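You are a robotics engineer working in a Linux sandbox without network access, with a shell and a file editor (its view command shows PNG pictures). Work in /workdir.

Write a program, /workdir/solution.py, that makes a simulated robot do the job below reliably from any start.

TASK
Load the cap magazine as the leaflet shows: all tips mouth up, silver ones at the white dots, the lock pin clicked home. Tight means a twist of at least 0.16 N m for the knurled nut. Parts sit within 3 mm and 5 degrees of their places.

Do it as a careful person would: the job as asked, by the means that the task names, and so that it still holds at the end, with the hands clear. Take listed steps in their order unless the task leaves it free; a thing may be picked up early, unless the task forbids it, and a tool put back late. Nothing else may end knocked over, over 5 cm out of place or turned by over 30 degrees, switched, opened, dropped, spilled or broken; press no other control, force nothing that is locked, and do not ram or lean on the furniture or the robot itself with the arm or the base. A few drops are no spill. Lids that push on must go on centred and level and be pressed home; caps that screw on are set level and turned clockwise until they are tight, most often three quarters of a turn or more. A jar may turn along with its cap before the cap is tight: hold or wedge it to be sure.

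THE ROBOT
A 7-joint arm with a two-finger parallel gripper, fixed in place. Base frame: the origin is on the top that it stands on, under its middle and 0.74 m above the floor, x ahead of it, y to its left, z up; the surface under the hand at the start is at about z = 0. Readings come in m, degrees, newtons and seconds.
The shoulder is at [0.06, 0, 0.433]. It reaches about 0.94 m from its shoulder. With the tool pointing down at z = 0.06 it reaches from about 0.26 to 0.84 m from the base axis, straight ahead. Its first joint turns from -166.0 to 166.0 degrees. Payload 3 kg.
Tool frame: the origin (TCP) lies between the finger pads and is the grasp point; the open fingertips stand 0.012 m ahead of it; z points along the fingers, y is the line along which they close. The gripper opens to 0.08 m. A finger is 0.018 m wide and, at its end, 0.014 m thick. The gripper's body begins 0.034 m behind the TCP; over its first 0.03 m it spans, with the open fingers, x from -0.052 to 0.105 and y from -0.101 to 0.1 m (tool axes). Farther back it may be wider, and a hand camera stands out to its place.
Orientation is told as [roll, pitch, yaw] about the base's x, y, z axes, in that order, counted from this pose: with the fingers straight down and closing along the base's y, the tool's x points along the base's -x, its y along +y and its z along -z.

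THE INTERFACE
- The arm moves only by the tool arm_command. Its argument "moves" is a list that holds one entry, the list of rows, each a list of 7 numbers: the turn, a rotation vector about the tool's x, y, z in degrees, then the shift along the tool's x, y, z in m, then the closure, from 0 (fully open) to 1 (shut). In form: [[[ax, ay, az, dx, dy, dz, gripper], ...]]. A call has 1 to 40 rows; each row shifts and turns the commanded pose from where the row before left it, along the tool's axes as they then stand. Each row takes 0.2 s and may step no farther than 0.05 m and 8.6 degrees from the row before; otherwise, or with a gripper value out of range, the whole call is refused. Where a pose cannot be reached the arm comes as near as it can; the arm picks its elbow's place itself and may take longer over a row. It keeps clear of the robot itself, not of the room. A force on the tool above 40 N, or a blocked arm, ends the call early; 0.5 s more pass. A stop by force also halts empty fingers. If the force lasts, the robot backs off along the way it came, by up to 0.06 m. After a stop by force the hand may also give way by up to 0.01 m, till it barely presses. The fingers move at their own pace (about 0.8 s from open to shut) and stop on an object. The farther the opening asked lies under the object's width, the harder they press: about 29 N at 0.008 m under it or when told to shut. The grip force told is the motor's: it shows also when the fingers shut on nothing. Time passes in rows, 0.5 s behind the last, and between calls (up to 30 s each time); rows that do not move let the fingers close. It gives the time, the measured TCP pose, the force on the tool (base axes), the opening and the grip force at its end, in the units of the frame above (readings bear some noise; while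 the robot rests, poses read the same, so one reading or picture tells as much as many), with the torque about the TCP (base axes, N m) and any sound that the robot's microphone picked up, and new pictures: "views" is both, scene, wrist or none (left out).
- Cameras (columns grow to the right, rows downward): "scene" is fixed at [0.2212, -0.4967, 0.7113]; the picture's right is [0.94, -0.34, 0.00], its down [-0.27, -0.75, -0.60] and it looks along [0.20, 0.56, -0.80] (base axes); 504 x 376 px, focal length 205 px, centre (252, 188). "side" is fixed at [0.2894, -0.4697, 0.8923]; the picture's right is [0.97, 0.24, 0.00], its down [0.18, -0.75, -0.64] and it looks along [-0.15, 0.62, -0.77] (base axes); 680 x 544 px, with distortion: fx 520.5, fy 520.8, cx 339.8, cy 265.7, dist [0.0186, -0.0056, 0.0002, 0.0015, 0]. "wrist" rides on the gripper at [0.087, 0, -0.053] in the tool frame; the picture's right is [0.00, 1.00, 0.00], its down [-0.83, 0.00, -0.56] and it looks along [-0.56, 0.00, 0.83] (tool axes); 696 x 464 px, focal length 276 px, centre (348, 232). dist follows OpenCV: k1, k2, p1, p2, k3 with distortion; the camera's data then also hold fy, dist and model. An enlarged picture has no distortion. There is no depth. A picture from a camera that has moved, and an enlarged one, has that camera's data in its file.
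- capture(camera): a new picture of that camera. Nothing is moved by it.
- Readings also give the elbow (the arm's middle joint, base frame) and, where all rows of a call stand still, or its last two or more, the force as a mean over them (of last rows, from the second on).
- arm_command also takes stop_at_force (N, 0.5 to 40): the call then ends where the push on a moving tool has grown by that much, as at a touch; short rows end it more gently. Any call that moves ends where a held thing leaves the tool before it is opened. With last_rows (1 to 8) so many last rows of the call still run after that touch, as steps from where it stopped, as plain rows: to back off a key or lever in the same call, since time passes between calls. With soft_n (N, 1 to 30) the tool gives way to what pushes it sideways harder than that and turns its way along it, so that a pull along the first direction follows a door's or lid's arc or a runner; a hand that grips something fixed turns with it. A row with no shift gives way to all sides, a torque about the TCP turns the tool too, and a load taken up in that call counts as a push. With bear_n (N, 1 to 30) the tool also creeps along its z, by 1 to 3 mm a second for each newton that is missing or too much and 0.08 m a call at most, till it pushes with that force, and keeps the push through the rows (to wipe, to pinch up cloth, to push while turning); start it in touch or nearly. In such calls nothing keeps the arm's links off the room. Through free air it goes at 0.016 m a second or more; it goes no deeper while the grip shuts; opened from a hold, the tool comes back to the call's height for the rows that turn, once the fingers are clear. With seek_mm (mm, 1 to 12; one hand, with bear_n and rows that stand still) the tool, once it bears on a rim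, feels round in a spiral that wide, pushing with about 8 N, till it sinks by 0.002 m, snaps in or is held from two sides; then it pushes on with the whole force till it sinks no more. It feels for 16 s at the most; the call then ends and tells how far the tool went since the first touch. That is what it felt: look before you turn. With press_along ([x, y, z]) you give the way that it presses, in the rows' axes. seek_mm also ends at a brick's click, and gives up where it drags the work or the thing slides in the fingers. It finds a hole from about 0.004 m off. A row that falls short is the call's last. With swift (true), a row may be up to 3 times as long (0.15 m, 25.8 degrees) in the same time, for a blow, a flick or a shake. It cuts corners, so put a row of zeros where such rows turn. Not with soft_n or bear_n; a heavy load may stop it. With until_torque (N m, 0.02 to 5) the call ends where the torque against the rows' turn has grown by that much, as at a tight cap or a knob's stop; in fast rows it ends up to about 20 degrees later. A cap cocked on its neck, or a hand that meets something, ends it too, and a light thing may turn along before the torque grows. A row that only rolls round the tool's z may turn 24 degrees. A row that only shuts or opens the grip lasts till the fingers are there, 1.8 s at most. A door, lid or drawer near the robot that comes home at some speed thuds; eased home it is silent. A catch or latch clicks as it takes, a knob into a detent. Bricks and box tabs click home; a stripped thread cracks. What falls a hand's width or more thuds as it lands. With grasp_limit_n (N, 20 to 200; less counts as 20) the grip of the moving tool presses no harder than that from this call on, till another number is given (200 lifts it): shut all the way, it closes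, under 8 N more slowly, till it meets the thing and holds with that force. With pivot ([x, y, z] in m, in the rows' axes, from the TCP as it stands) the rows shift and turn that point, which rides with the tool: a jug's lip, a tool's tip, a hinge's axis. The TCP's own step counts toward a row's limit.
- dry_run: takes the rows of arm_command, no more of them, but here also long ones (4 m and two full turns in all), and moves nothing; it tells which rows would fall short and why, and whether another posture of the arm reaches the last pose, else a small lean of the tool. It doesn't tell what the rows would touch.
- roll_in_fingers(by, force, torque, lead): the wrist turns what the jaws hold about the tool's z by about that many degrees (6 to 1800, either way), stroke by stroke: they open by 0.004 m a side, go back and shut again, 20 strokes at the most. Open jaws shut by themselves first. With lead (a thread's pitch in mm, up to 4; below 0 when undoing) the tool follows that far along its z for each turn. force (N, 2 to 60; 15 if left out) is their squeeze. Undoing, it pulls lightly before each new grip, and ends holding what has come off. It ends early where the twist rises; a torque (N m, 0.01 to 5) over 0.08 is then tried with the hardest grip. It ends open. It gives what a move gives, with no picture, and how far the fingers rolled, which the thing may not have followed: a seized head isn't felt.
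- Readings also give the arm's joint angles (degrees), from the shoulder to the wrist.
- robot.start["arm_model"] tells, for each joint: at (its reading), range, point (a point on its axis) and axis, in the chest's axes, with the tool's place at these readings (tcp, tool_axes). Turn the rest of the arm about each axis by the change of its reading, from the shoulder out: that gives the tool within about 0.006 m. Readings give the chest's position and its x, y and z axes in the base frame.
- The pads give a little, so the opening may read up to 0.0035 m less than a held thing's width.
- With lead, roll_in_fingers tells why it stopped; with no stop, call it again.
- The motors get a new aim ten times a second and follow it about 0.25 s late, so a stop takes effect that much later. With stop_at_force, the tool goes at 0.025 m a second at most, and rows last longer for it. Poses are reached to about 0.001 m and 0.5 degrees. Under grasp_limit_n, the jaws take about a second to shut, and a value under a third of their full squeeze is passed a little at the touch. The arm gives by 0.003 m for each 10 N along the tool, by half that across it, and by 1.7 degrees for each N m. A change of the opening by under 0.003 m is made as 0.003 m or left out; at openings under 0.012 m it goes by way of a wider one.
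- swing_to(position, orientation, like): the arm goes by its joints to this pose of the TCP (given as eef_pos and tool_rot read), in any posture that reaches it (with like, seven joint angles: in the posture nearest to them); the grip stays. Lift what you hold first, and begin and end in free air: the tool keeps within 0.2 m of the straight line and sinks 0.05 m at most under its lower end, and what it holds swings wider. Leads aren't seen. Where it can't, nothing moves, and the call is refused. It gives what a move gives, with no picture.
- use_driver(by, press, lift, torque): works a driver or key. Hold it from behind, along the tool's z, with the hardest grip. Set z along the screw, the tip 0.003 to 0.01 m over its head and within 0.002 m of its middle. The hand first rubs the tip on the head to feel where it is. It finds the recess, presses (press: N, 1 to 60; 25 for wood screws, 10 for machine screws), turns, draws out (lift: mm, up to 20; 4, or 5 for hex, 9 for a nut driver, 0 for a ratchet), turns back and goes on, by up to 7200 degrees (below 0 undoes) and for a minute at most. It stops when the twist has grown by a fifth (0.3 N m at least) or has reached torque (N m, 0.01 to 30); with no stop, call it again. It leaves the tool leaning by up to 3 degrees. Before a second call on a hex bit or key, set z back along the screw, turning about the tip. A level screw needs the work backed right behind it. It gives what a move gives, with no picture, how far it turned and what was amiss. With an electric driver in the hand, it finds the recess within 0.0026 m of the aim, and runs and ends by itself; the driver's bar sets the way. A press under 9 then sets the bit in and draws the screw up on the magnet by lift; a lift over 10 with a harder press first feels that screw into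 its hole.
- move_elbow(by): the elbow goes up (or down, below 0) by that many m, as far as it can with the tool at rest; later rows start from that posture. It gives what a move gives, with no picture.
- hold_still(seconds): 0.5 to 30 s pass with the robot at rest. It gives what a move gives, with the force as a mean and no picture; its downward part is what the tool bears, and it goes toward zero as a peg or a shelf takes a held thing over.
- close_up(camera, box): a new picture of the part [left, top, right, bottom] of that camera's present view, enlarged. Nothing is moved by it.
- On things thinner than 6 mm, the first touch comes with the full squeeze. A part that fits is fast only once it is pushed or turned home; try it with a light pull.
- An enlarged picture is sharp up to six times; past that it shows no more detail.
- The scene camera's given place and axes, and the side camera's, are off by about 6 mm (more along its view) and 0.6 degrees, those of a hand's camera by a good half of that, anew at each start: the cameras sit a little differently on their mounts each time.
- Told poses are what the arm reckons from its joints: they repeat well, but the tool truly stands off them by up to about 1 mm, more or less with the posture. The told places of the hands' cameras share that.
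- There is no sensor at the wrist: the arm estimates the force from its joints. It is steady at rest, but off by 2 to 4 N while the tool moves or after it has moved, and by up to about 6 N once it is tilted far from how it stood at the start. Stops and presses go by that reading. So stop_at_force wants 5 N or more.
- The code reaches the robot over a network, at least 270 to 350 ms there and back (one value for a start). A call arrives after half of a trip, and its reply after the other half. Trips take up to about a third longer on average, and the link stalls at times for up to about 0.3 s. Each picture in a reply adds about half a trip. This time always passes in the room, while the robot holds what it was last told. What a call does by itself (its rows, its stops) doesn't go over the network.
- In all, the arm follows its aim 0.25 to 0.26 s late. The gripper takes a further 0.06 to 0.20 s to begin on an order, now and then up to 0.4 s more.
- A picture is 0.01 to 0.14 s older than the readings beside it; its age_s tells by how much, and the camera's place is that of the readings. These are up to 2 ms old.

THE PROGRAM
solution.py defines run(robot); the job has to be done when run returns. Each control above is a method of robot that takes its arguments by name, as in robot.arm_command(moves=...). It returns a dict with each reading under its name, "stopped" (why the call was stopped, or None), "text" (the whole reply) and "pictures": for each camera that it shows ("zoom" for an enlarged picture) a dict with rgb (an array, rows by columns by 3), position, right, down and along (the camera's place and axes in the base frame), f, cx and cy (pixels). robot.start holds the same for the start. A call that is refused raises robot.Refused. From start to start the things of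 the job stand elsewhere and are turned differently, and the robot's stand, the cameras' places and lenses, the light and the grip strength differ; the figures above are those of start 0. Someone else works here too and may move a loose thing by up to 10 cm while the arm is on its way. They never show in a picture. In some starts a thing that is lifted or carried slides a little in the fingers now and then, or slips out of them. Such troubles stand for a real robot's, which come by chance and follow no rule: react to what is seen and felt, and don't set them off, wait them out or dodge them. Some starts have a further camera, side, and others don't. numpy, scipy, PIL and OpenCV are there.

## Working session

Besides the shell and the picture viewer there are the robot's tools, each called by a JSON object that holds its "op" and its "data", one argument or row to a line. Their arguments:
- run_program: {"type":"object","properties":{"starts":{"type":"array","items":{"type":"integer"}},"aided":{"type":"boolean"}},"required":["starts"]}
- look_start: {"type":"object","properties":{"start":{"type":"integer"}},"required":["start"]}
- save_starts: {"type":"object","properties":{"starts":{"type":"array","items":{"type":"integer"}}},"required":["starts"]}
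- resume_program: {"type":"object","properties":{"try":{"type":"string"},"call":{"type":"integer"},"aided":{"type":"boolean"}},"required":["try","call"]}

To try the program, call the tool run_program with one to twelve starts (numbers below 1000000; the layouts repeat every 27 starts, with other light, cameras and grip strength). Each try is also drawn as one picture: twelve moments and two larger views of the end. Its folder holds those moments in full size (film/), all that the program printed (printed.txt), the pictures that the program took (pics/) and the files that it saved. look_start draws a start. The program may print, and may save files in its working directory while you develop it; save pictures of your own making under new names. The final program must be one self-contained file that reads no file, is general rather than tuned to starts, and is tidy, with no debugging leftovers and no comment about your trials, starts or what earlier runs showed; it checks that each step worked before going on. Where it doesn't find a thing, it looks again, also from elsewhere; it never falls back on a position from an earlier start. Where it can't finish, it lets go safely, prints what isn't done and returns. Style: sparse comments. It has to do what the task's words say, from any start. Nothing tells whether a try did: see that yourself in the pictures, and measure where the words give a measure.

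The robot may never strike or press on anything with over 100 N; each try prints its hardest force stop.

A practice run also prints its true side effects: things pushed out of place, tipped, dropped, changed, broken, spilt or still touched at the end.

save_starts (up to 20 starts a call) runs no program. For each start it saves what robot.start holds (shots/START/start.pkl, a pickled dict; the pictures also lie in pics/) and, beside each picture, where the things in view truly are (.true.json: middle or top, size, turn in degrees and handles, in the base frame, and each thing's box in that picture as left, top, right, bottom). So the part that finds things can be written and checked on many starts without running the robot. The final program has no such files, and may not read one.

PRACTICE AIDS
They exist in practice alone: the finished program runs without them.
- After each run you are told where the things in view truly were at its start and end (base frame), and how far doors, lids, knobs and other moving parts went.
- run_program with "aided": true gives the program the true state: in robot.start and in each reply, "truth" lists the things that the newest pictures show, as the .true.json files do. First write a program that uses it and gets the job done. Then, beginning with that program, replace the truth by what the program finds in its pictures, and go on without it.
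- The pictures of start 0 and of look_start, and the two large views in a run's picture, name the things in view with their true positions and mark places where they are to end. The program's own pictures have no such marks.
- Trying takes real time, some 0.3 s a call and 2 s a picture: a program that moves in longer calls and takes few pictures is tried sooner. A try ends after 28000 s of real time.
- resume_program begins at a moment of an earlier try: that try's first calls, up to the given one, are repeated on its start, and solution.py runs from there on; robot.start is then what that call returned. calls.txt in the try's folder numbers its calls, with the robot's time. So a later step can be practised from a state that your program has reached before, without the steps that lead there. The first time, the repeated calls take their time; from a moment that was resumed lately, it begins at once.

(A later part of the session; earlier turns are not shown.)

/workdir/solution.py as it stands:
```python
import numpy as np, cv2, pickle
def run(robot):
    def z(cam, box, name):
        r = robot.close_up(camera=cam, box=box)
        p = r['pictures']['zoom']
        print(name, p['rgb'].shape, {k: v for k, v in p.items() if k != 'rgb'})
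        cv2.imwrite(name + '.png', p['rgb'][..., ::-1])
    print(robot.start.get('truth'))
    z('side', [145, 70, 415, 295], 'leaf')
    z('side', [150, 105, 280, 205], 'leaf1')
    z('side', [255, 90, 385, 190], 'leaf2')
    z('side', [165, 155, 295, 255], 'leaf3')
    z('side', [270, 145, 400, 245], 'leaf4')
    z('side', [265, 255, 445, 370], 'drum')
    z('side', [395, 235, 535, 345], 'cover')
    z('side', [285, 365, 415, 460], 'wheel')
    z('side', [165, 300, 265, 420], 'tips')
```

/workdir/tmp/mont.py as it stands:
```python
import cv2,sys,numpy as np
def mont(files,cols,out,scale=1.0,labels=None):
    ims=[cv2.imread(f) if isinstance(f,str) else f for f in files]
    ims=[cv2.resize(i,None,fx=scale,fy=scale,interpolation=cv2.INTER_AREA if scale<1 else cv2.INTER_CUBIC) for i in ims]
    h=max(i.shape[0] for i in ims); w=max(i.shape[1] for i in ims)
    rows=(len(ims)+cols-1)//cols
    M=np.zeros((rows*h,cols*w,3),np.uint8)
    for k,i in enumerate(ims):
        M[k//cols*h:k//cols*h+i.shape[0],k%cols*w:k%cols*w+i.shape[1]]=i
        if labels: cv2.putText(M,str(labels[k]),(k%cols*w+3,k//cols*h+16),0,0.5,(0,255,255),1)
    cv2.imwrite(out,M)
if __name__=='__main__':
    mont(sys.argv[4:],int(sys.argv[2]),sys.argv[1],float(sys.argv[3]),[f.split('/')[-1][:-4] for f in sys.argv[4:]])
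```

View /workdir/tmp/m.png

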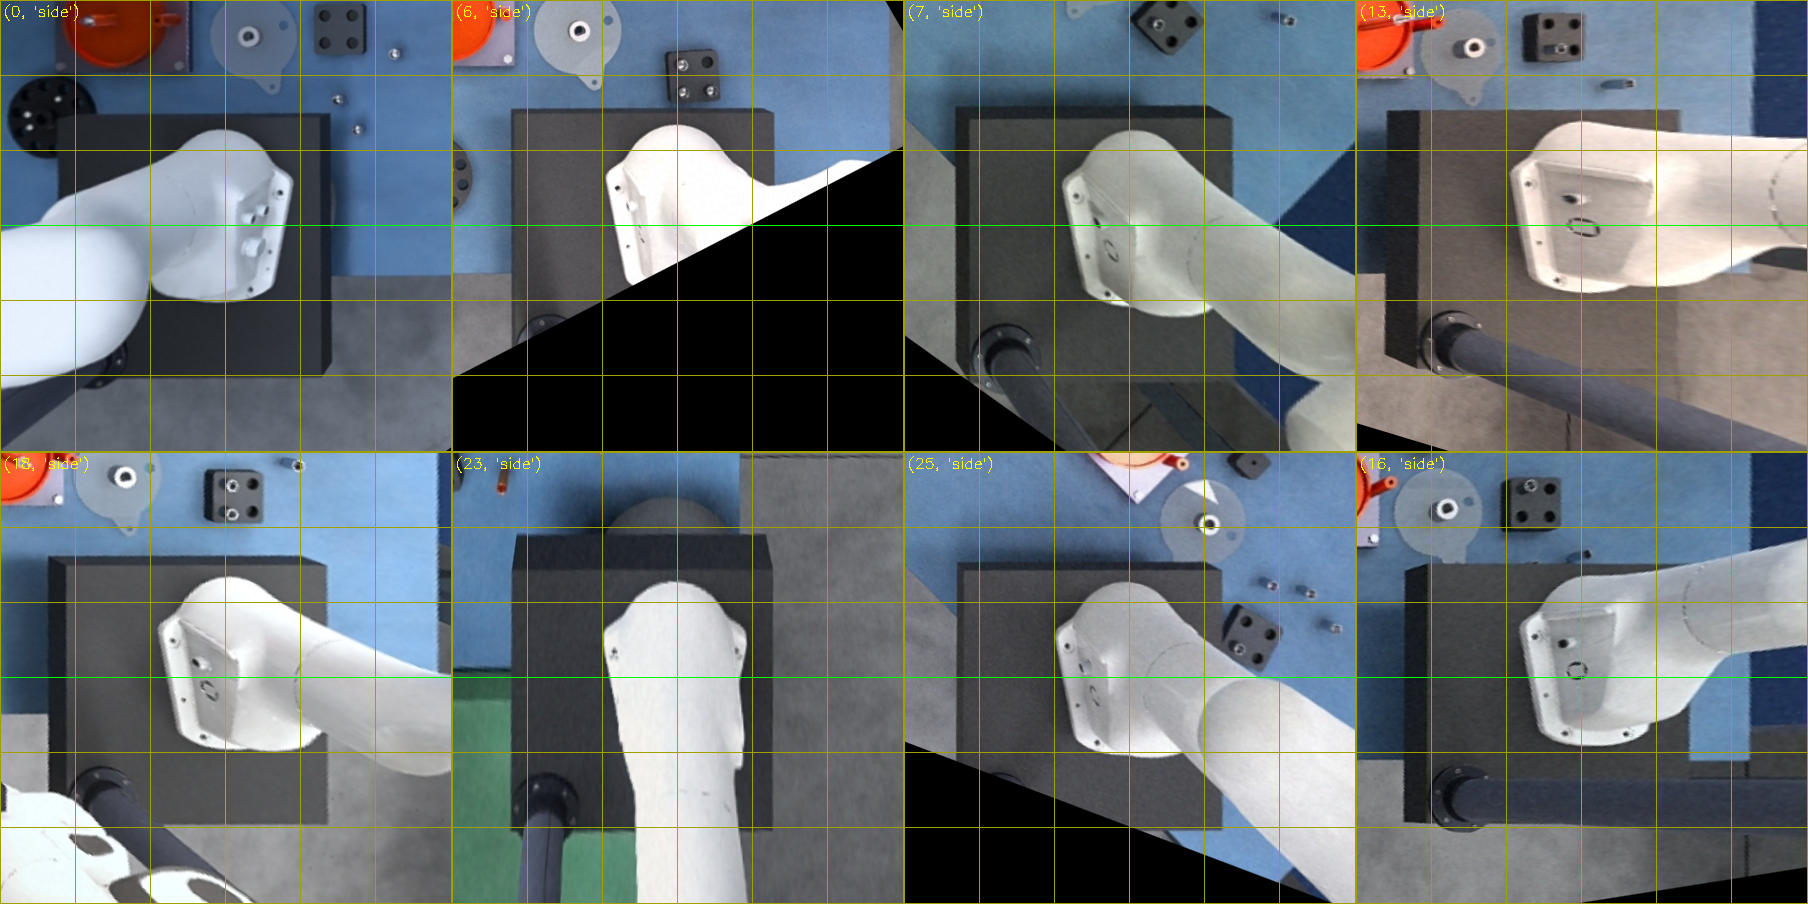

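```bash
cd /workdir; mkdir -p dev
cat > dev/base.py <<'E'
import numpy as np, cv2, pickle, time
from scipy.spatial.transform import Rotation as Rot
np.set_printoptions(precision=4, suppress=True, linewidth=160)
R0 = np.diag([-1., 1, -1])
def rot(axis, deg):
    a = np.asarray(axis, float)
    return Rot.from_rotvec(a / np.linalg.norm(a) * np.radians(deg)).as_matrix()
def from_rpy(rpy): return Rot.from_euler('xyz', rpy, degrees=True).as_matrix() @ R0
def to_rpy(R): return Rot.from_matrix(R @ R0).as_euler('xyz', degrees=True)
def pose(yaw, tilt=0): return rot([0, 0, 1], yaw) @ rot([0, 1, 0], tilt) @ R0
class Bot:
    def __init__(s, robot):
        s.r = robot; s.last = robot.start; s.g = 0; s.log = []
    @property
    def p(s): return np.array(s.last['eef_pos'])
    @property
    def R(s): return from_rpy(s.last['tool_rot'])
    def rows(s, p, R, step=0.04, ang=8, p0=None, Rs=None):
        p0 = s.p if p0 is None else p0; Rs = s.R if Rs is None else Rs
        rv = Rot.from_matrix(Rs.T @ R).as_rotvec()
        n = int(max(1, np.ceil(np.linalg.norm(p - p0) / step), np.ceil(np.degrees(np.linalg.norm(rv)) / ang)))
        out = []
        for i in range(n):
            Ri = Rs @ Rot.from_rotvec(rv * i / n).as_matrix()
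            out.append([*np.degrees(rv / n), *(Ri.T @ (p - p0) / n), s.g])
        return [[float(v) for v in r] for r in out]
    def go(s, p, R=None, step=0.04, ang=8, **k):
        p = np.array(p, float); R = s.R if R is None else R
        rows = s.rows(p, R, step, ang)
        for i in range(0, len(rows), 40):
            s.last = s.r.arm_command(moves=[rows[i:i + 40]], **k)
            if s.last['stopped']: print('STOP', s.last['stopped']); break
        return s.last
    def err(s, p, R): return (s.p - p) * 1000, np.degrees(Rot.from_matrix(s.R @ R.T).as_rotvec())
    def grip(s, g, **k):
        s.g = g; s.last = s.r.arm_command(moves=[[[0, 0, 0, 0, 0, 0, g]]], **k); return s.last
    def shot(s, cam, name, box=None):
        r = s.r.capture(camera=cam) if box is None else s.r.close_up(camera=cam, box=[int(b) for b in box])
        pic = r['pictures'][cam if box is None else 'zoom']
        d = dict(pic); d['read'] = {k: v for k, v in s.last.items() if k not in ('pictures', 'text', 'arm_model')}; d['truth'] = r.get('truth')
        pickle.dump(d, open(name + '.pkl', 'wb')); cv2.imwrite(name + '.png', pic['rgb'][..., ::-1])
        return pic
def proj(c, P):
    d = np.asarray(P) - c['position']; w = d @ c['along']
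    return np.stack([d @ c['right'] / w * c['f'] + c['cx'], d @ c['down'] / w * c['f'] + c['cy']], -1)
def ray(c, u, v): return c['along'] + c['right'] * (u - c['cx']) / c['f'] + c['down'] * (v - c['cy']) / c['f']
def hit(c, u, v, z):
    d = ray(c, u, v); return c['position'] + d * (z - c['position'][2]) / d[2]
E
cat > dev/e1.py <<'E'
def run(robot):
    b = Bot(robot)
    side = robot.start['pictures']['side']
    P = np.array([0.36, 0.42, 0.46])
    v = side['position'] - P; az = np.degrees(np.arctan2(v[1], v[0]))
    print('az', az)
    for k, yaw in enumerate([az - 90, az, az + 90, az-90]):
        R = pose(yaw)
        if k == 3:
            b.go(P, pose(az)); b.g = 1
        r = b.go(P, R)
        print(b.err(P, R), r['joint angles'], r['time_s'])
        if k == 0: print(r['text']); print(r.keys())
        r = b.go(P, R)
        print(b.err(P, R), r['joint angles'], r['time_s'])
        u, w = proj(side, P + [0, 0, 0.06])
        b.shot('side', f'hand{k}', [u - 120, w - 96, u + 120, w + 96])
        u, w = proj(side, P + [0, 0, 0.012])
        b.shot('side', f'fing{k}', [u - 56, w - 45, u + 56, w + 45])
        b.shot('side', f'full{k}')
    b.shot('wrist', 'w_closed')
    print(robot.dry_run(moves=[b.rows(np.array([0.16, -0.04, 0.03]), pose(0), step=0.2, ang=90)]))
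    print(robot.dry_run(moves=[b.rows(np.array([0.95, -0.04, 0.03]), pose(0), step=0.2, ang=90)]))
E
cat dev/base.py dev/e1.py > solution.py
```

```text
(no output)
```

{"op": "run_program", "data": {
  "starts": [1]
}}

```text
start 1: the program crashed; ended at 4 s after 3 calls; force stops 0; side effects: none; picture: runs/005_start1/film.png
truly, at the start (base frame, m): pocket wheel middle [0.405, 0.374, 0.013], turned 170.0 degrees; copper tip middle [0.559, 0.486, 0.012], turned -95.0 degrees; copper tip middle [0.485, 0.487, 0.012], turned 52.0 degrees; copper tip middle [0.573, 0.352, 0.012], turned -121.0 degrees; copper tip middle [0.744, 0.39, 0.016], turned -171.0 degrees; copper tip middle [0.583, 0.416, 0.012], turned -8.0 degrees; copper tip middle [0.75, 0.351, 0.016], turned -171.0 degrees; silver tip middle [0.16, -0.073, 0.012], turned 50.0 degrees; silver tip middle [0.208, -0.028, 0.016], turned -124.0 degrees; silver tip middle [0.246, -0.25, 0.012], turned -111.0 degrees; silver tip middle [0.242, -0.05, 0.016], turned -124.0 degrees; drum cover middle [0.298, 0.071, 0.009], turned 150.0 degrees; knurled nut middle [0.665, 0.25, 0.008], turned -55.0 degrees; lock pin middle [0.373, -0.102, 0.008], turned -104.0 degrees; pin block middle [0.417, -0.021, 0.011], turned -135.0 degrees; leaflet middle [0.671, -0.069, 0.133], turned -124.0 degrees
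truly, at the end (base frame, m): pocket wheel middle [0.405, 0.374, 0.013], turned 170.0 degrees; copper tip middle [0.559, 0.486, 0.012], turned -95.0 degrees; copper tip middle [0.485, 0.487, 0.012], turned 52.0 degrees; copper tip middle [0.573, 0.352, 0.012], turned -121.0 degrees; copper tip middle [0.744, 0.39, 0.016], turned -171.0 degrees; copper tip middle [0.583, 0.416, 0.012], turned -8.0 degrees; copper tip middle [0.75, 0.351, 0.016], turned -171.0 degrees; silver tip middle [0.16, -0.073, 0.012], turned 50.0 degrees; silver tip middle [0.208, -0.028, 0.016], turned -124.0 degrees; silver tip middle [0.246, -0.25, 0.012], turned -111.0 degrees; silver tip middle [0.242, -0.05, 0.016], turned -124.0 degrees; drum cover middle [0.298, 0.071, 0.009], turned 150.0 degrees; knurled nut middle [0.665, 0.25, 0.008], turned -55.0 degrees; lock pin middle [0.373, -0.102, 0.008], turned -104.0 degrees
az 105.87234875230594
(array([ 0. , -0.1,  0.1]), array([-0.165 , -0.1509,  0.0275])) [28.1, -7.3, 25.4, 121.8, 3.3, 64.9, 36.0] 2.7
time_s: 2.7
eef_pos: [0.36, 0.4199, 0.4601]
tool_rot: [-0.2, -0.1, 15.9]
wrist_force: [-1.0, -0.6, 0.2]
wrist_torque: [0.13, -0.03, 0.03]
finger_gap: 0.08
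grasp_force: 0.1
joint angles: [28.1, -7.3, 25.4, 121.8, 3.3, 64.9, 36.0]
elbow: [0.0732, 0.0468, 0.7559]
joints allow a turn about the tool's z of: [80.0, -240.0]
chest position: [-0.0, -0.0, 0.433]
chest axes: [[1.0, 0.0, 0.0], [0.0, 1.0, 0.0], [0.0, 0.0, 1.0]]
dict_keys(['stopped', 'text', 'time_s', 'eef_pos', 'tool_rot', 'wrist_force', 'wrist_torque', 'finger_gap', 'grasp_force', 'joint angles', 'elbow', "joints allow a turn about the tool's z of", 'chest position', 'chest axes', 'pictures'])
(array([0.4, 0.1, 0.2]), array([ 0.0274, -0.0962,  0.0277])) [28.1, -7.3, 25.3, 121.8, 3.4, 64.8, 35.9] 3.7
Traceback (most recent call last):
  File "solution.py", line 65, in run
    b.shot('side', f'hand{k}', [u - 120, w - 96, u + 120, w + 96])
    ~~~~~~^^^^^^^^^^^^^^^^^^^^^^^^^^^^^^^^^^^^^^^^^^^^^^^^^^^^^^^^
  File "solution.py", line 38, in shot
    r = s.r.capture(camera=cam) if box is None else s.r.close_up(camera=cam, box=[int(b) for b in box])
                                                    ~~~~~~~~~~~~^^^^^^^^^^^^^^^^^^^^^^^^^^^^^^^^^^^^^^^
Refused: -164 is not a number from 0 to 544
```

```bash
cd /workdir; cat > dev/e1.py <<'E'
def run(robot):
    b = Bot(robot)
    side = robot.start['pictures']['side']
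    P = side['position'] + 0.68 * side['along'] + 0.03 * side['down']
    z = side['down'] / np.linalg.norm(side['down']); a = side['right'] / np.linalg.norm(side['right'])
    Rb = np.stack([a, np.cross(z, a), z], 1)
    print(P, to_rpy(Rb))
    for k, yaw in enumerate([0, -90, 0, 70]):
        R = Rb @ rot([0, 0, 1], yaw)
        if k == 2: b.g = 1
        r = b.go(P, R)
        print(b.err(P, R), r['joint angles'], r['time_s'])
        u, w = proj(side, P - z * 0.07)
        b.shot('side', f'hand{k}', [u - 150, w - 120, u + 150, w + 120])
        u, w = proj(side, P - z * 0.012)
        b.shot('side', f'fing{k}', [u - 56, w - 45, u + 56, w + 45])
        b.shot('side', f'full{k}')
    b.shot('wrist', 'w_closed')
    for p in ([0.16, -0.04, 0.03], [0.95, -0.04, 0.03]):
        print(robot.dry_run(moves=[b.rows(np.array(p), pose(0), step=0.2, ang=90)]))
E
cat dev/base.py dev/e1.py > solution.py
```

```text
(no output)
```

{"op": "run_program", "data": {
  "starts": [1],
  "aided": true
}}

```text
start 1: the program ran to its end; ended at 20 s after 19 calls; force stops 0; side effects: none; picture: runs/006_start1/film.png
truly, at the start (base frame, m): pocket wheel middle [0.405, 0.374, 0.013], turned 170.0 degrees; copper tip middle [0.559, 0.486, 0.012], turned -95.0 degrees; copper tip middle [0.485, 0.487, 0.012], turned 52.0 degrees; copper tip middle [0.573, 0.352, 0.012], turned -121.0 degrees; copper tip middle [0.744, 0.39, 0.016], turned -171.0 degrees; copper tip middle [0.583, 0.416, 0.012], turned -8.0 degrees; copper tip middle [0.75, 0.351, 0.016], turned -171.0 degrees; silver tip middle [0.16, -0.073, 0.012], turned 50.0 degrees; silver tip middle [0.208, -0.028, 0.016], turned -124.0 degrees; silver tip middle [0.246, -0.25, 0.012], turned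 -111.0 degrees; silver tip middle [0.242, -0.05, 0.016], turned -124.0 degrees; drum cover middle [0.298, 0.071, 0.009], turned 150.0 degrees; knurled nut middle [0.665, 0.25, 0.008], turned -55.0 degrees; lock pin middle [0.373, -0.102, 0.008], turned -104.0 degrees; pin block middle [0.417, -0.021, 0.011], turned -135.0 degrees; leaflet middle [0.671, -0.069, 0.133], turned -124.0 degrees
truly, at the end (base frame, m): pocket wheel middle [0.405, 0.374, 0.013], turned 170.0 degrees; copper tip middle [0.559, 0.486, 0.012], turned -95.0 degrees; copper tip middle [0.485, 0.487, 0.012], turned 52.0 degrees; copper tip middle [0.573, 0.352, 0.012], turned -121.0 degrees; copper tip middle [0.744, 0.39, 0.016], turned -171.0 degrees; copper tip middle [0.583, 0.416, 0.012], turned -8.0 degrees; copper tip middle [0.75, 0.351, 0.016], turned -171.0 degrees; silver tip middle [0.16, -0.073, 0.012], turned 50.0 degrees; silver tip middle [0.208, -0.028, 0.016], turned -124.0 degrees; silver tip middle [0.246, -0.25, 0.012], turned -111.0 degrees; silver tip middle [0.242, -0.05, 0.016], turned -124.0 degrees; drum cover middle [0.298, 0.071, 0.009], turned 150.0 degrees; knurled nut middle [0.665, 0.25, 0.008], turned -55.0 degrees; lock pin middle [0.373, -0.102, 0.008], turned -104.0 degrees; copper tip block middle [0.724, 0.387, 0.008], turned -171.0 degrees
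, 0.015]}], 'pictures': {}}
{'stopped': None, 'text': 'would fall short: row 4 (row 4: the arm is stretched; short by 0.16 m and 12.0 degrees; no clear posture reaches the last pose from here)', 'would fall short': 'row 4 (row 4: the arm is stretched; short by 0.16 m and 12.0 degrees; no clear posture reaches the last pose from here)', 'truth': [{'name': 'pocket wheel', 'centre': [0.405, 0.374, 0.013], 'size': [0.121, 0.121, 0.025], 'yaw': 170.0, 'tilt': 0, 'foot_top_z': [0.0, 0.025]}, {'name': 'copper tip', 'centre': [0.559, 0.486, 0.012], 'size': [0.016, 0.016, 0.023], 'yaw': -95.0, 'tilt': 0, 'foot_top_z': [0.0, 0.023]}, {'name': 'copper tip', 'centre': [0.485, 0.487, 0.012], 'size': [0.016, 0.016, 0.023], 'yaw': 52.0, 'tilt': 0, 'foot_top_z': [0.0, 0.023]}, {'name': 'copper tip', 'centre': [0.573, 0.352, 0.012], 'size': [0.016, 0.016, 0.023], 'yaw': -121.0, 'tilt': 0, 'foot_top_z': [0.0, 0.023]}, {'name': 'copper tip', 'centre': [0.744, 0.39, 0.016], 'size': [0.016, 0.016, 0.023], 'yaw': -171.0, 'tilt': 0, 'foot_top_z': [0.004, 0.027]}, {'name': 'copper tip', 'centre': [0.583, 0.416, 0.012], 'size': [0.016, 0.016, 0.023], 'yaw': -8.0, 'tilt': 0, 'foot_top_z': [0.0, 0.023]}, {'name': 'copper tip', 'centre': [0.75, 0.351, 0.016], 'size': [0.016, 0.016, 0.023], 'yaw': -171.0, 'tilt': 0, 'foot_top_z': [0.004, 0.027]}, {'name': 'silver tip', 'centre': [0.16, -0.073, 0.012], 'size': [0.016, 0.016, 0.023], 'yaw': 50.0, 'tilt': 0, 'foot_top_z': [0.0, 0.023]}, {'name': 'silver tip', 'centre': [0.208, -0.028, 0.016], 'size': [0.016, 0.016, 0.023], 'yaw': -124.0, 'tilt': 0, 'foot_top_z': [0.004, 0.027]}, {'name': 'silver tip', 'centre': [0.246, -0.25, 0.012], 'size': [0.016, 0.016, 0.023], 'yaw': -111.0, 'tilt': 0, 'foot_top_z': [0.0, 0.023]}, {'name': 'silver tip', 'centre': [0.242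, -0.05, 0.016], 'size': [0.016, 0.016, 0.023], 'yaw': -124.0, 'tilt': 0, 'foot_top_z': [0.004, 0.027]}, {'name': 'drum cover', 'centre': [0.298, 0.071, 0.009], 'size': [0.154, 0.127, 0.018], 'yaw': 150.0, 'tilt': 0, 'foot_top_z': [0.0, 0.018]}, {'name': 'knurled nut', 'centre': [0.665, 0.25, 0.008], 'size': [0.031, 0.029, 0.016], 'yaw': -55.0, 'tilt': 0, 'foot_top_z': [0.0, 0.016]}, {'name': 'lock pin', 'centre': [0.373, -0.102, 0.008], 'size': [0.016, 0.016, 0.039], 'yaw': -104.0, 'tilt': 90, 'foot_top_z': [0.0, 0.016]}, {'name': 'copper tip block', 'centre': [0.724, 0.387, 0.008], 'size': [0.072, 0.114, 0.015], 'yaw': -171.0, 'tilt': 0, 'foot_top_z': [0.0, 0.015]}], 'pictures': {}}
```

```bash
cd /workdir; cut -c1-330 runs/006_start1/printed.txt; cat > tmp/grid.py <<'E'
import sys; sys.path[:0]=['tmp','dev']
from base import *
from mont import mont
def gridded(name,ax,rng,zr,step,sc=1.4):
    d=pickle.load(open(name+'.pkl','rb')); p=np.array(d['read']['eef_pos']); R=from_rpy(d['read']['tool_rot'])
    im=cv2.resize(d['rgb'][...,::-1].copy(),None,fx=sc,fy=sc,interpolation=cv2.INTER_CUBIC); o=im.copy()
    for a in np.arange(rng[0],rng[1]+1,step):
        q=proj(d,[p+R[:,ax]*a/1e3+R[:,2]*z/1e3 for z in zr])*sc
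        cv2.line(o,tuple(q[0].astype(int)),tuple(q[1].astype(int)),(0,255,0) if a==0 else (0,200,255),1); cv2.putText(o,str(a),tuple(q[1].astype(int)+[-10,12]),0,0.4,(0,0,0),1)
    for z in np.arange(zr[0],zr[1]+1,step):
        q=proj(d,[p+R[:,ax]*a/1e3+R[:,2]*z/1e3 for a in rng])*sc
        cv2.line(o,tuple(q[0].astype(int)),tuple(q[1].astype(int)),(0,255,0) if z==0 else (0,200,255),1); cv2.putText(o,str(z),tuple(q[1].astype(int)),0,0.4,(0,0,0),1)
    return cv2.addWeighted(im,0.5,o,0.5,0)
D='runs/006_start1/'
mont([gridded(D+'hand0',0,(-120,140),(-200,20),20),gridded(D+'hand1',1,(-140,140),(-200,20),20),gridded(D+'fing2',0,(-50,50),(-60,30),10),gridded(D+'fing1',1,(-60,60),(-60,30),10)],2,'tmp/m.png')
E
python3 tmp/grid.py
```

```text
[0.3846 0.4759 0.2125] [25.5345  0.0002 19.5857]
(array([ 0.035,  0.385, -0.283]), array([-0.2543,  0.016 , -0.2855])) [29.9, 24.1, 24.9, 128.6, 36.9, 19.1, -1.7] 3.0
(array([ 0.335, -0.215, -0.483]), array([ 0.1229, -0.1477,  0.428 ])) [11.7, 28.9, 41.2, 130.5, 15.2, 15.1, -77.2] 8.0
(array([0.535, 0.085, 0.217]), array([ 0.1894, -0.0394, -0.2856])) [29.3, 24.1, 25.5, 128.7, 37.6, 18.8, -2.5] 12.9
(array([ 0.035, -0.315, -0.383]), array([-0.015 ,  0.327 , -0.1397])) [41.2, 22.7, 13.7, 127.5, 46.5, 22.4, 61.6] 17.0
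{'stopped': None, 'text': "would fall short: row 3 (row 3: the arm would meet the robot's body; short by 0.145 m and 13.0 degrees; no clear posture reaches the last pose from here)", 'would fall short': "row 3 (row 3: the arm would meet the robot's body; short by 0.145 m and 13.0 degrees; no clear posture reaches the last pose f
{'stopped': None, 'text': 'would fall short: row 4 (row 4: the arm is stretched; short by 0.16 m and 12.0 degrees; no clear posture reaches the last pose from here)', 'would fall short': 'row 4 (row 4: the arm is stretched; short by 0.16 m and 12.0 degrees; no clear posture reaches the last pose from here)', 'truth': [{'name': '
```

View /workdir/tmp/m.png

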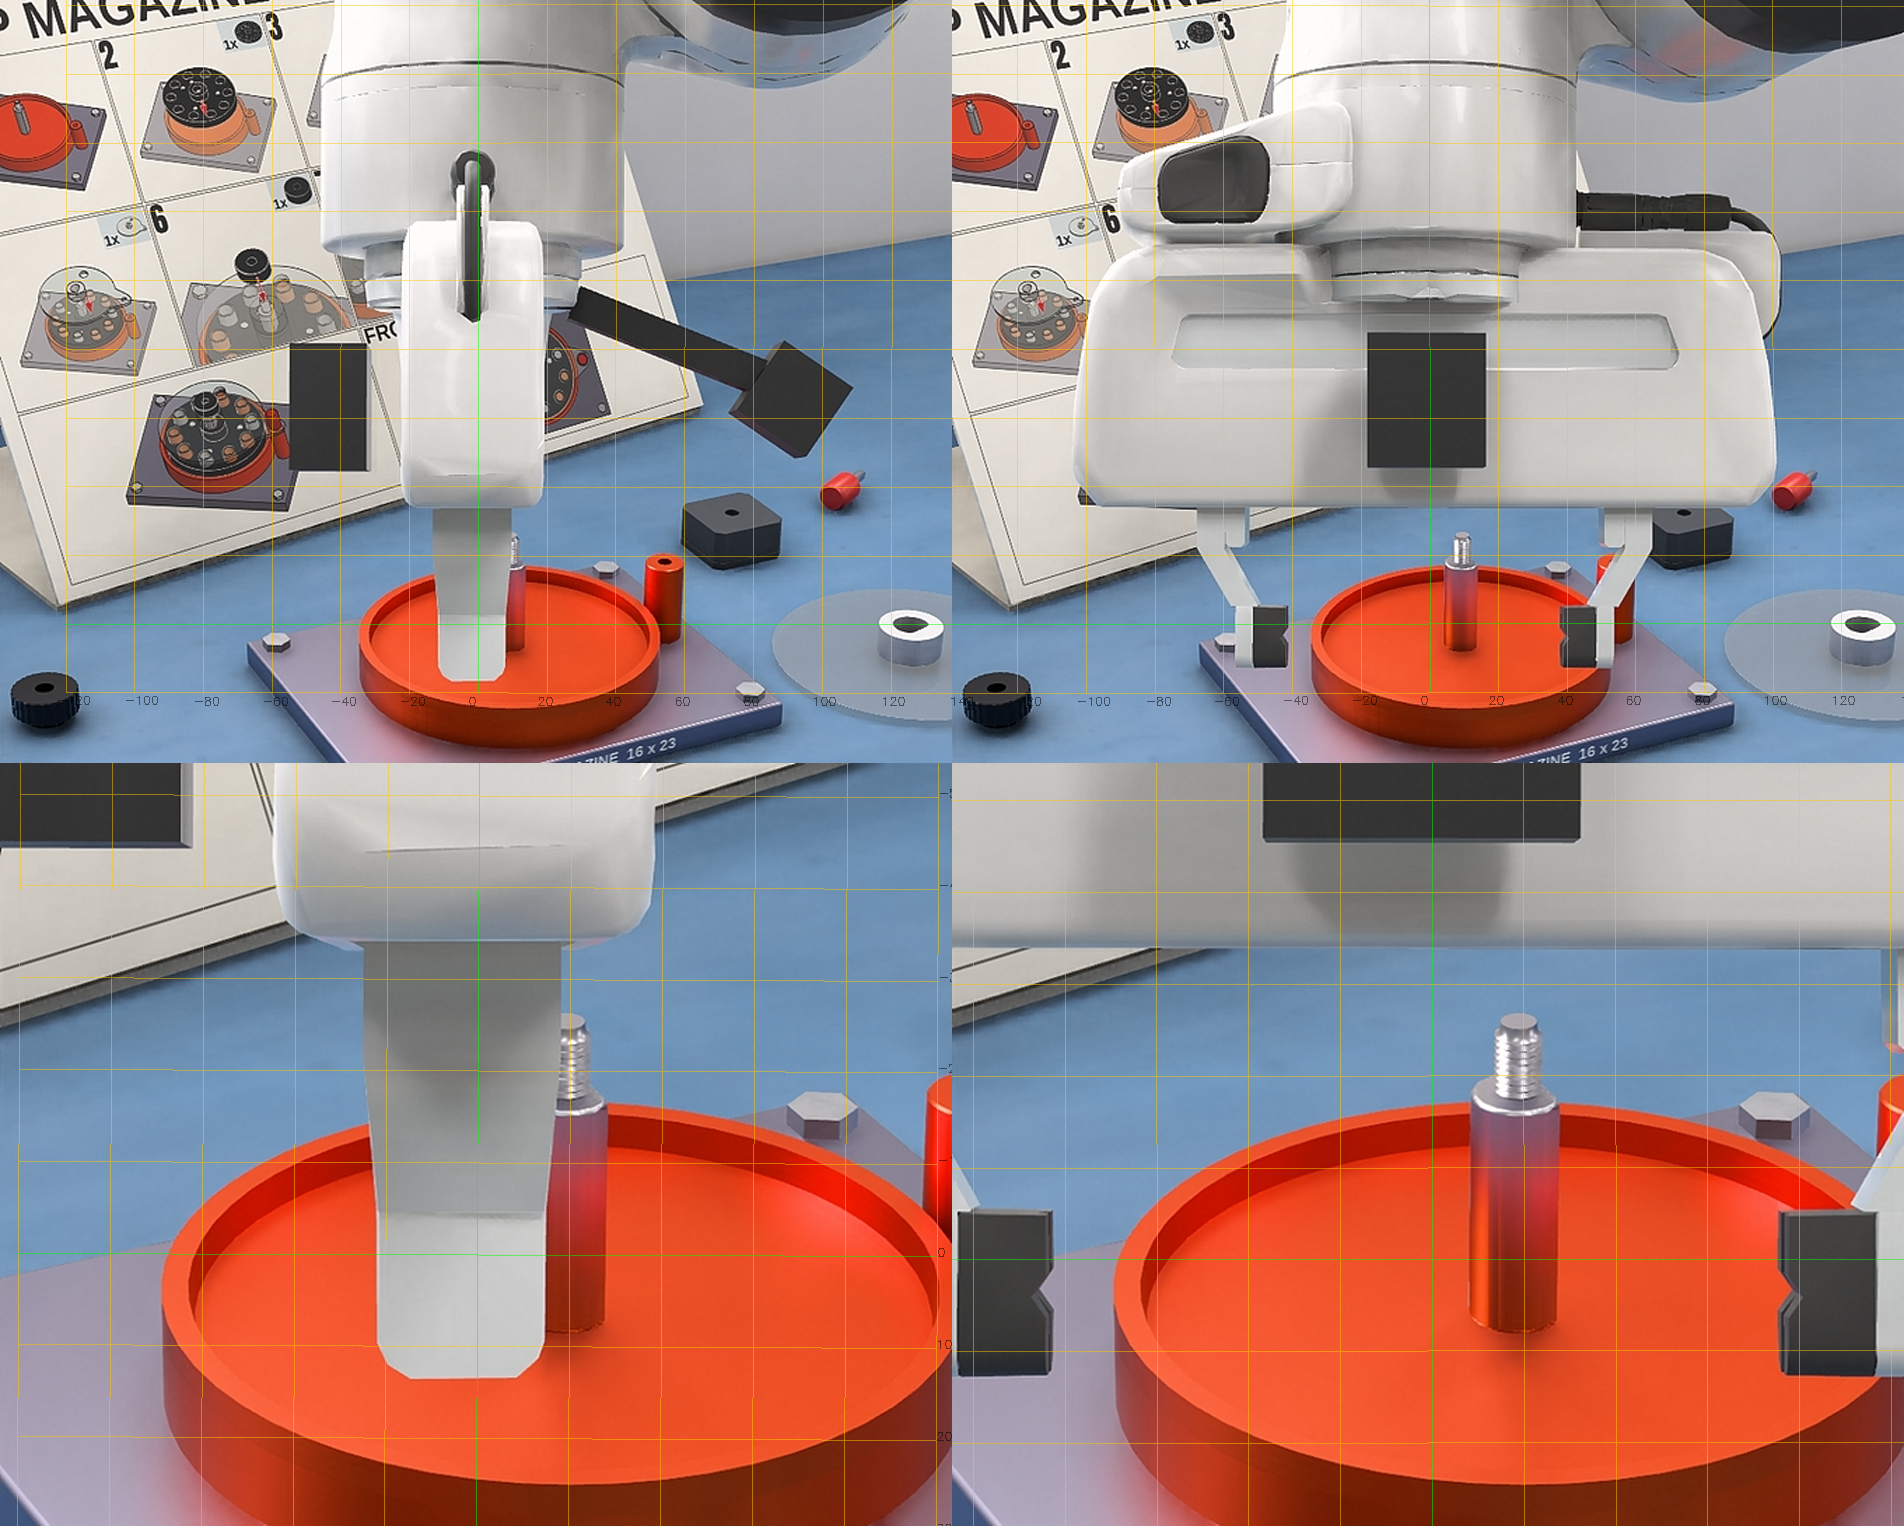

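```bash
cd /workdir
cat >> dev/base.py <<'E'
CAMP = np.array([0.087, 0, -0.053])
def camnow(b):
    R = b.R; a = np.array([-0.5625, 0, 0.8268]); d = np.array([-0.8268, 0, -0.5625])
    return dict(position=b.p + R @ CAMP, right=R[:, 1], down=R @ d, along=R @ a, f=275.9, cx=348., cy=232.)
def zoom(b, name, P, half):
    c = camnow(b); P = np.array(P)
    pts = proj(c, [P + [i * half, j * half, 0] for i in (-1, 1) for j in (-1, 1)] + [P + [0, 0, half*.5]])
    ring = proj(c, [P + [np.cos(a) * half, np.sin(a) * half, 0] for a in np.arange(0, 6.3, .3)])
    lo = np.maximum(ring.min(0), 0); hi = np.minimum(ring.max(0), [696, 464])
    return b.shot('wrist', name, [*lo, *hi])
def view(b, P, yaw, h, off=0.0, tilt=0):
    R = pose(yaw, tilt); back = rot([0, 0, 1], yaw) @ [-1, 0, 0]
    C = np.array(P) + [0, 0, h] + back * off
    return b.go(C - R @ CAMP, R)
E
cat > dev/e2.py <<'E'
def run(robot):
    b = Bot(robot)
    T = {t['name']: np.array(t['centre']) for t in robot.start['truth']}
    W = T['pocket wheel']
    b.go([0.45, 0.3, 0.3], pose(40))
    k = 0
    for yaw, h, off, tilt in [(40, .14, 0.0, 0), (-40, .14, 0.03, 0), (40, .12, 0.1, 0), (130, .14, 0.03, 0), (40, .25, 0.1, 0), (40, .2, 0, -30), (0, .1, 0.1, 0)]:
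        r = view(b, W, yaw, h, off, tilt); print(r['joint angles'], r['eef_pos'], r['tool_rot'])
        zoom(b, f'wheel{k}', W, 0.07); k += 1
    view(b, W, 40, 0.11, 0.01); zoom(b, 'wheelhub', W + [0, 0, .012], 0.02)
    b.go(b.p + [0, 0, .1])
    D = np.array([0.446, 0.15, 0.04])
    side = robot.start['pictures']['side']
    D = hit(side, 349, 318, 0.028); print(D)
    for k, (yaw, h, off) in enumerate([(0, .16, 0.0), (60, .14, 0.06), (-50, .14, 0.06), (0, .12, 0.13)]):
        view(b, D, yaw, h, off); zoom(b, f'drum{k}', D, 0.1); zoom(b, f'shaft{k}', D + [0, 0, .035], 0.03)
    for n, half in (('drum cover', .09), ('lock pin', .03), ('pin block', .035), ('knurled nut', .025), ('copper tip', .02), ('silver tip', .02)):
        P = T[n]; az = np.degrees(np.arctan2(P[1], P[0] - .06))
        b.go([*b.p[:2], .2])
        if n == 'silver tip': P = np.array([0.246, -0.25, 0.012]); az = -53; b.go([.4, 0, .2], pose(0))
        if n == 'copper tip': P = np.array([0.559, 0.486, 0.012])
        if n == 'knurled nut': b.go([.45, .2, .2]); az = 30
        for k, (yaw, h, off) in enumerate([(az, .12, 0.0), (az + 40, .1, 0.09)]):
            r = view(b, P, yaw, h, off); zoom(b, f'{n.replace(" ", "_")}{k}', P, half)
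            if n == 'drum cover' and k == 0: zoom(b, 'coverhub', P + [0.012, -0.007, .009], 0.025)
E
cat dev/base.py dev/e2.py > solution.py
```

```text
(no output)
```

{"op": "run_program", "data": {
  "starts": [1],
  "aided": true
}}

```text
start 1: the program crashed; ended at 23 s after 13 calls; force stops 0; side effects: none; picture: runs/007_start1/film.png
truly, at the start (base frame, m): pocket wheel middle [0.405, 0.374, 0.013], turned 170.0 degrees; copper tip middle [0.559, 0.486, 0.012], turned -95.0 degrees; copper tip middle [0.485, 0.487, 0.012], turned 52.0 degrees; copper tip middle [0.573, 0.352, 0.012], turned -121.0 degrees; copper tip middle [0.744, 0.39, 0.016], turned -171.0 degrees; copper tip middle [0.583, 0.416, 0.012], turned -8.0 degrees; copper tip middle [0.75, 0.351, 0.016], turned -171.0 degrees; silver tip middle [0.16, -0.073, 0.012], turned 50.0 degrees; silver tip middle [0.208, -0.028, 0.016], turned -124.0 degrees; silver tip middle [0.246, -0.25, 0.012], turned -111.0 degrees; silver tip middle [0.242, -0.05, 0.016], turned -124.0 degrees; drum cover middle [0.298, 0.071, 0.009], turned 150.0 degrees; knurled nut middle [0.665, 0.25, 0.008], turned -55.0 degrees; lock pin middle [0.373, -0.102, 0.008], turned -104.0 degrees; pin block middle [0.417, -0.021, 0.011], turned -135.0 degrees; leaflet middle [0.671, -0.069, 0.133], turned -124.0 degrees
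truly, at the end (base frame, m): pocket wheel middle [0.405, 0.374, 0.013], turned 170.0 degrees; copper tip middle [0.559, 0.486, 0.012], turned -95.0 degrees; copper tip middle [0.485, 0.487, 0.012], turned 52.0 degrees; copper tip middle [0.573, 0.352, 0.012], turned -121.0 degrees; copper tip middle [0.744, 0.39, 0.016], turned -171.0 degrees; copper tip middle [0.583, 0.416, 0.012], turned -8.0 degrees; copper tip middle [0.75, 0.351, 0.016], turned -171.0 degrees; silver tip middle [0.16, -0.073, 0.012], turned 50.0 degrees; silver tip middle [0.208, -0.028, 0.016], turned -124.0 degrees; silver tip middle [0.246, -0.25, 0.012], turned -111.0 degrees; silver tip middle [0.242, -0.05, 0.016], turned -124.0 degrees; drum cover middle [0.298, 0.071, 0.009], turned 150.0 degrees; knurled nut middle [0.665, 0.25, 0.008], turned -55.0 degrees; lock pin middle [0.373, -0.102, 0.008], turned -104.0 degrees; copper tip block middle [0.724, 0.387, 0.008], turned -171.0 degrees
[35.8, 41.2, 9.5, 113.7, -14.5, 26.1, 16.2] [0.4719, 0.43, 0.1004] [-0.1, 0.0, 39.9]
[47.5, 33.1, -5.0, 130.9, 9.2, 16.0, 74.3] [0.4479, 0.3387, 0.1] [0.2, -0.2, -39.8]
[37.1, 35.3, 7.3, 132.6, -17.8, 13.2, 20.3] [0.3957, 0.3656, 0.0797] [0.2, 0.2, 40.1]
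[23.4, 37.6, 25.0, 127.6, -41.7, 22.8, -46.9] [0.3677, 0.4177, 0.1009] [-0.1, 0.0, 130.0]
[25.9, 15.0, 20.2, 138.3, -11.3, 27.9, 15.7] [0.3953, 0.3644, 0.2099] [-0.1, -0.1, 39.7]
[54.3, 28.0, -13.9, 129.3, -36.2, -8.3, 41.0] [0.483, 0.4403, 0.2109] [0.4, -29.9, 39.8]
Traceback (most recent call last):
  File "solution.py", line 71, in run
    zoom(b, f'wheel{k}', W, 0.07); k += 1
    ~~~~^^^^^^^^^^^^^^^^^^^^^^^^^
  File "solution.py", line 58, in zoom
    return b.shot('wrist', name, [*lo, *hi])
           ~~~~~~^^^^^^^^^^^^^^^^^^^^^^^^^^^
  File "solution.py", line 38, in shot
    r = s.r.capture(camera=cam) if box is None else s.r.close_up(camera=cam, box=[int(b) for b in box])
                                                    ~~~~~~~~~~~~^^^^^^^^^^^^^^^^^^^^^^^^^^^^^^^^^^^^^^^
Refused: -44 is not a number from 0 to 464
```

```bash
cd /workdir; sed -i 's/(40, .2, 0, -30)/(40, .2, 0, 30)/' dev/e2.py; cat dev/base.py dev/e2.py > solution.py
```

```text
(no output)
```

{"op": "run_program", "data": {
  "starts": [1],
  "aided": true
}}

```text
start 1: the program ran to its end; ended at 93 s after 63 calls; force stops 0; side effects: none; picture: runs/008_start1/film.png
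truly, at the start (base frame, m): pocket wheel middle [0.405, 0.374, 0.013], turned 170.0 degrees; copper tip middle [0.559, 0.486, 0.012], turned -95.0 degrees; copper tip middle [0.485, 0.487, 0.012], turned 52.0 degrees; copper tip middle [0.573, 0.352, 0.012], turned -121.0 degrees; copper tip middle [0.744, 0.39, 0.016], turned -171.0 degrees; copper tip middle [0.583, 0.416, 0.012], turned -8.0 degrees; copper tip middle [0.75, 0.351, 0.016], turned -171.0 degrees; silver tip middle [0.16, -0.073, 0.012], turned 50.0 degrees; silver tip middle [0.208, -0.028, 0.016], turned -124.0 degrees; silver tip middle [0.246, -0.25, 0.012], turned -111.0 degrees; silver tip middle [0.242, -0.05, 0.016], turned -124.0 degrees; drum cover middle [0.298, 0.071, 0.009], turned 150.0 degrees; knurled nut middle [0.665, 0.25, 0.008], turned -55.0 degrees; lock pin middle [0.373, -0.102, 0.008], turned -104.0 degrees; pin block middle [0.417, -0.021, 0.011], turned -135.0 degrees; leaflet middle [0.671, -0.069, 0.133], turned -124.0 degrees
truly, at the end (base frame, m): pocket wheel middle [0.405, 0.374, 0.013], turned 170.0 degrees; copper tip middle [0.559, 0.486, 0.012], turned -95.0 degrees; copper tip middle [0.485, 0.487, 0.012], turned 52.0 degrees; copper tip middle [0.573, 0.352, 0.012], turned -121.0 degrees; copper tip middle [0.744, 0.39, 0.016], turned -171.0 degrees; copper tip middle [0.583, 0.416, 0.012], turned -8.0 degrees; copper tip middle [0.75, 0.351, 0.016], turned -171.0 degrees; silver tip middle [0.16, -0.073, 0.012], turned 50.0 degrees; silver tip middle [0.208, -0.028, 0.016], turned -124.0 degrees; silver tip middle [0.246, -0.25, 0.012], turned -111.0 degrees; silver tip middle [0.242, -0.05, 0.016], turned -124.0 degrees; drum cover middle [0.298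, 0.071, 0.009], turned 150.0 degrees; knurled nut middle [0.665, 0.25, 0.008], turned -55.0 degrees; lock pin middle [0.373, -0.102, 0.008], turned -104.0 degrees; coated tip block middle [0.214, -0.056, 0.008], turned -124.0 degrees; pin block middle [0.417, -0.021, 0.011], turned -135.0 degrees
[35.8, 41.2, 9.5, 113.7, -14.5, 26.1, 16.2] [0.4719, 0.43, 0.1004] [-0.1, 0.0, 39.9]
[47.5, 33.2, -5.0, 130.8, 9.2, 16.2, 74.1] [0.4486, 0.3384, 0.1] [0.1, -0.2, -39.7]
[37.6, 35.1, 7.0, 132.9, -18.0, 12.6, 20.7] [0.3948, 0.3659, 0.0806] [0.1, -0.2, 40.1]
[23.1, 37.9, 25.2, 127.4, -41.5, 23.0, -47.3] [0.3685, 0.4175, 0.0998] [0.2, -0.2, 129.9]
[26.1, 15.1, 20.1, 138.1, -11.4, 28.0, 16.3] [0.3953, 0.3654, 0.21] [-0.2, -0.1, 39.4]
[30.6, 46.9, 17.4, 96.6, -10.1, 68.8, 12.0] [0.4408, 0.4066, 0.1232] [0.4, 30.1, 40.5]
[44.1, 38.4, 2.6, 131.1, -9.2, 10.4, 55.0] [0.3928, 0.3736, 0.0605] [0.2, -0.2, 0.2]
[0.469  0.2006 0.028 ]
```

```bash
cd /workdir/runs/008_start1; python3 ../../tmp/mont.py ../../tmp/m.png 3 0.9 wheel0.png wheel2.png wheelhub.png drum0.png shaft0.png shaft1.png drum_cover0.png coverhub.png drum_cover1.png lock_pin0.png lock_pin1.png knurled_nut1.png
```

```text
(no output)
```

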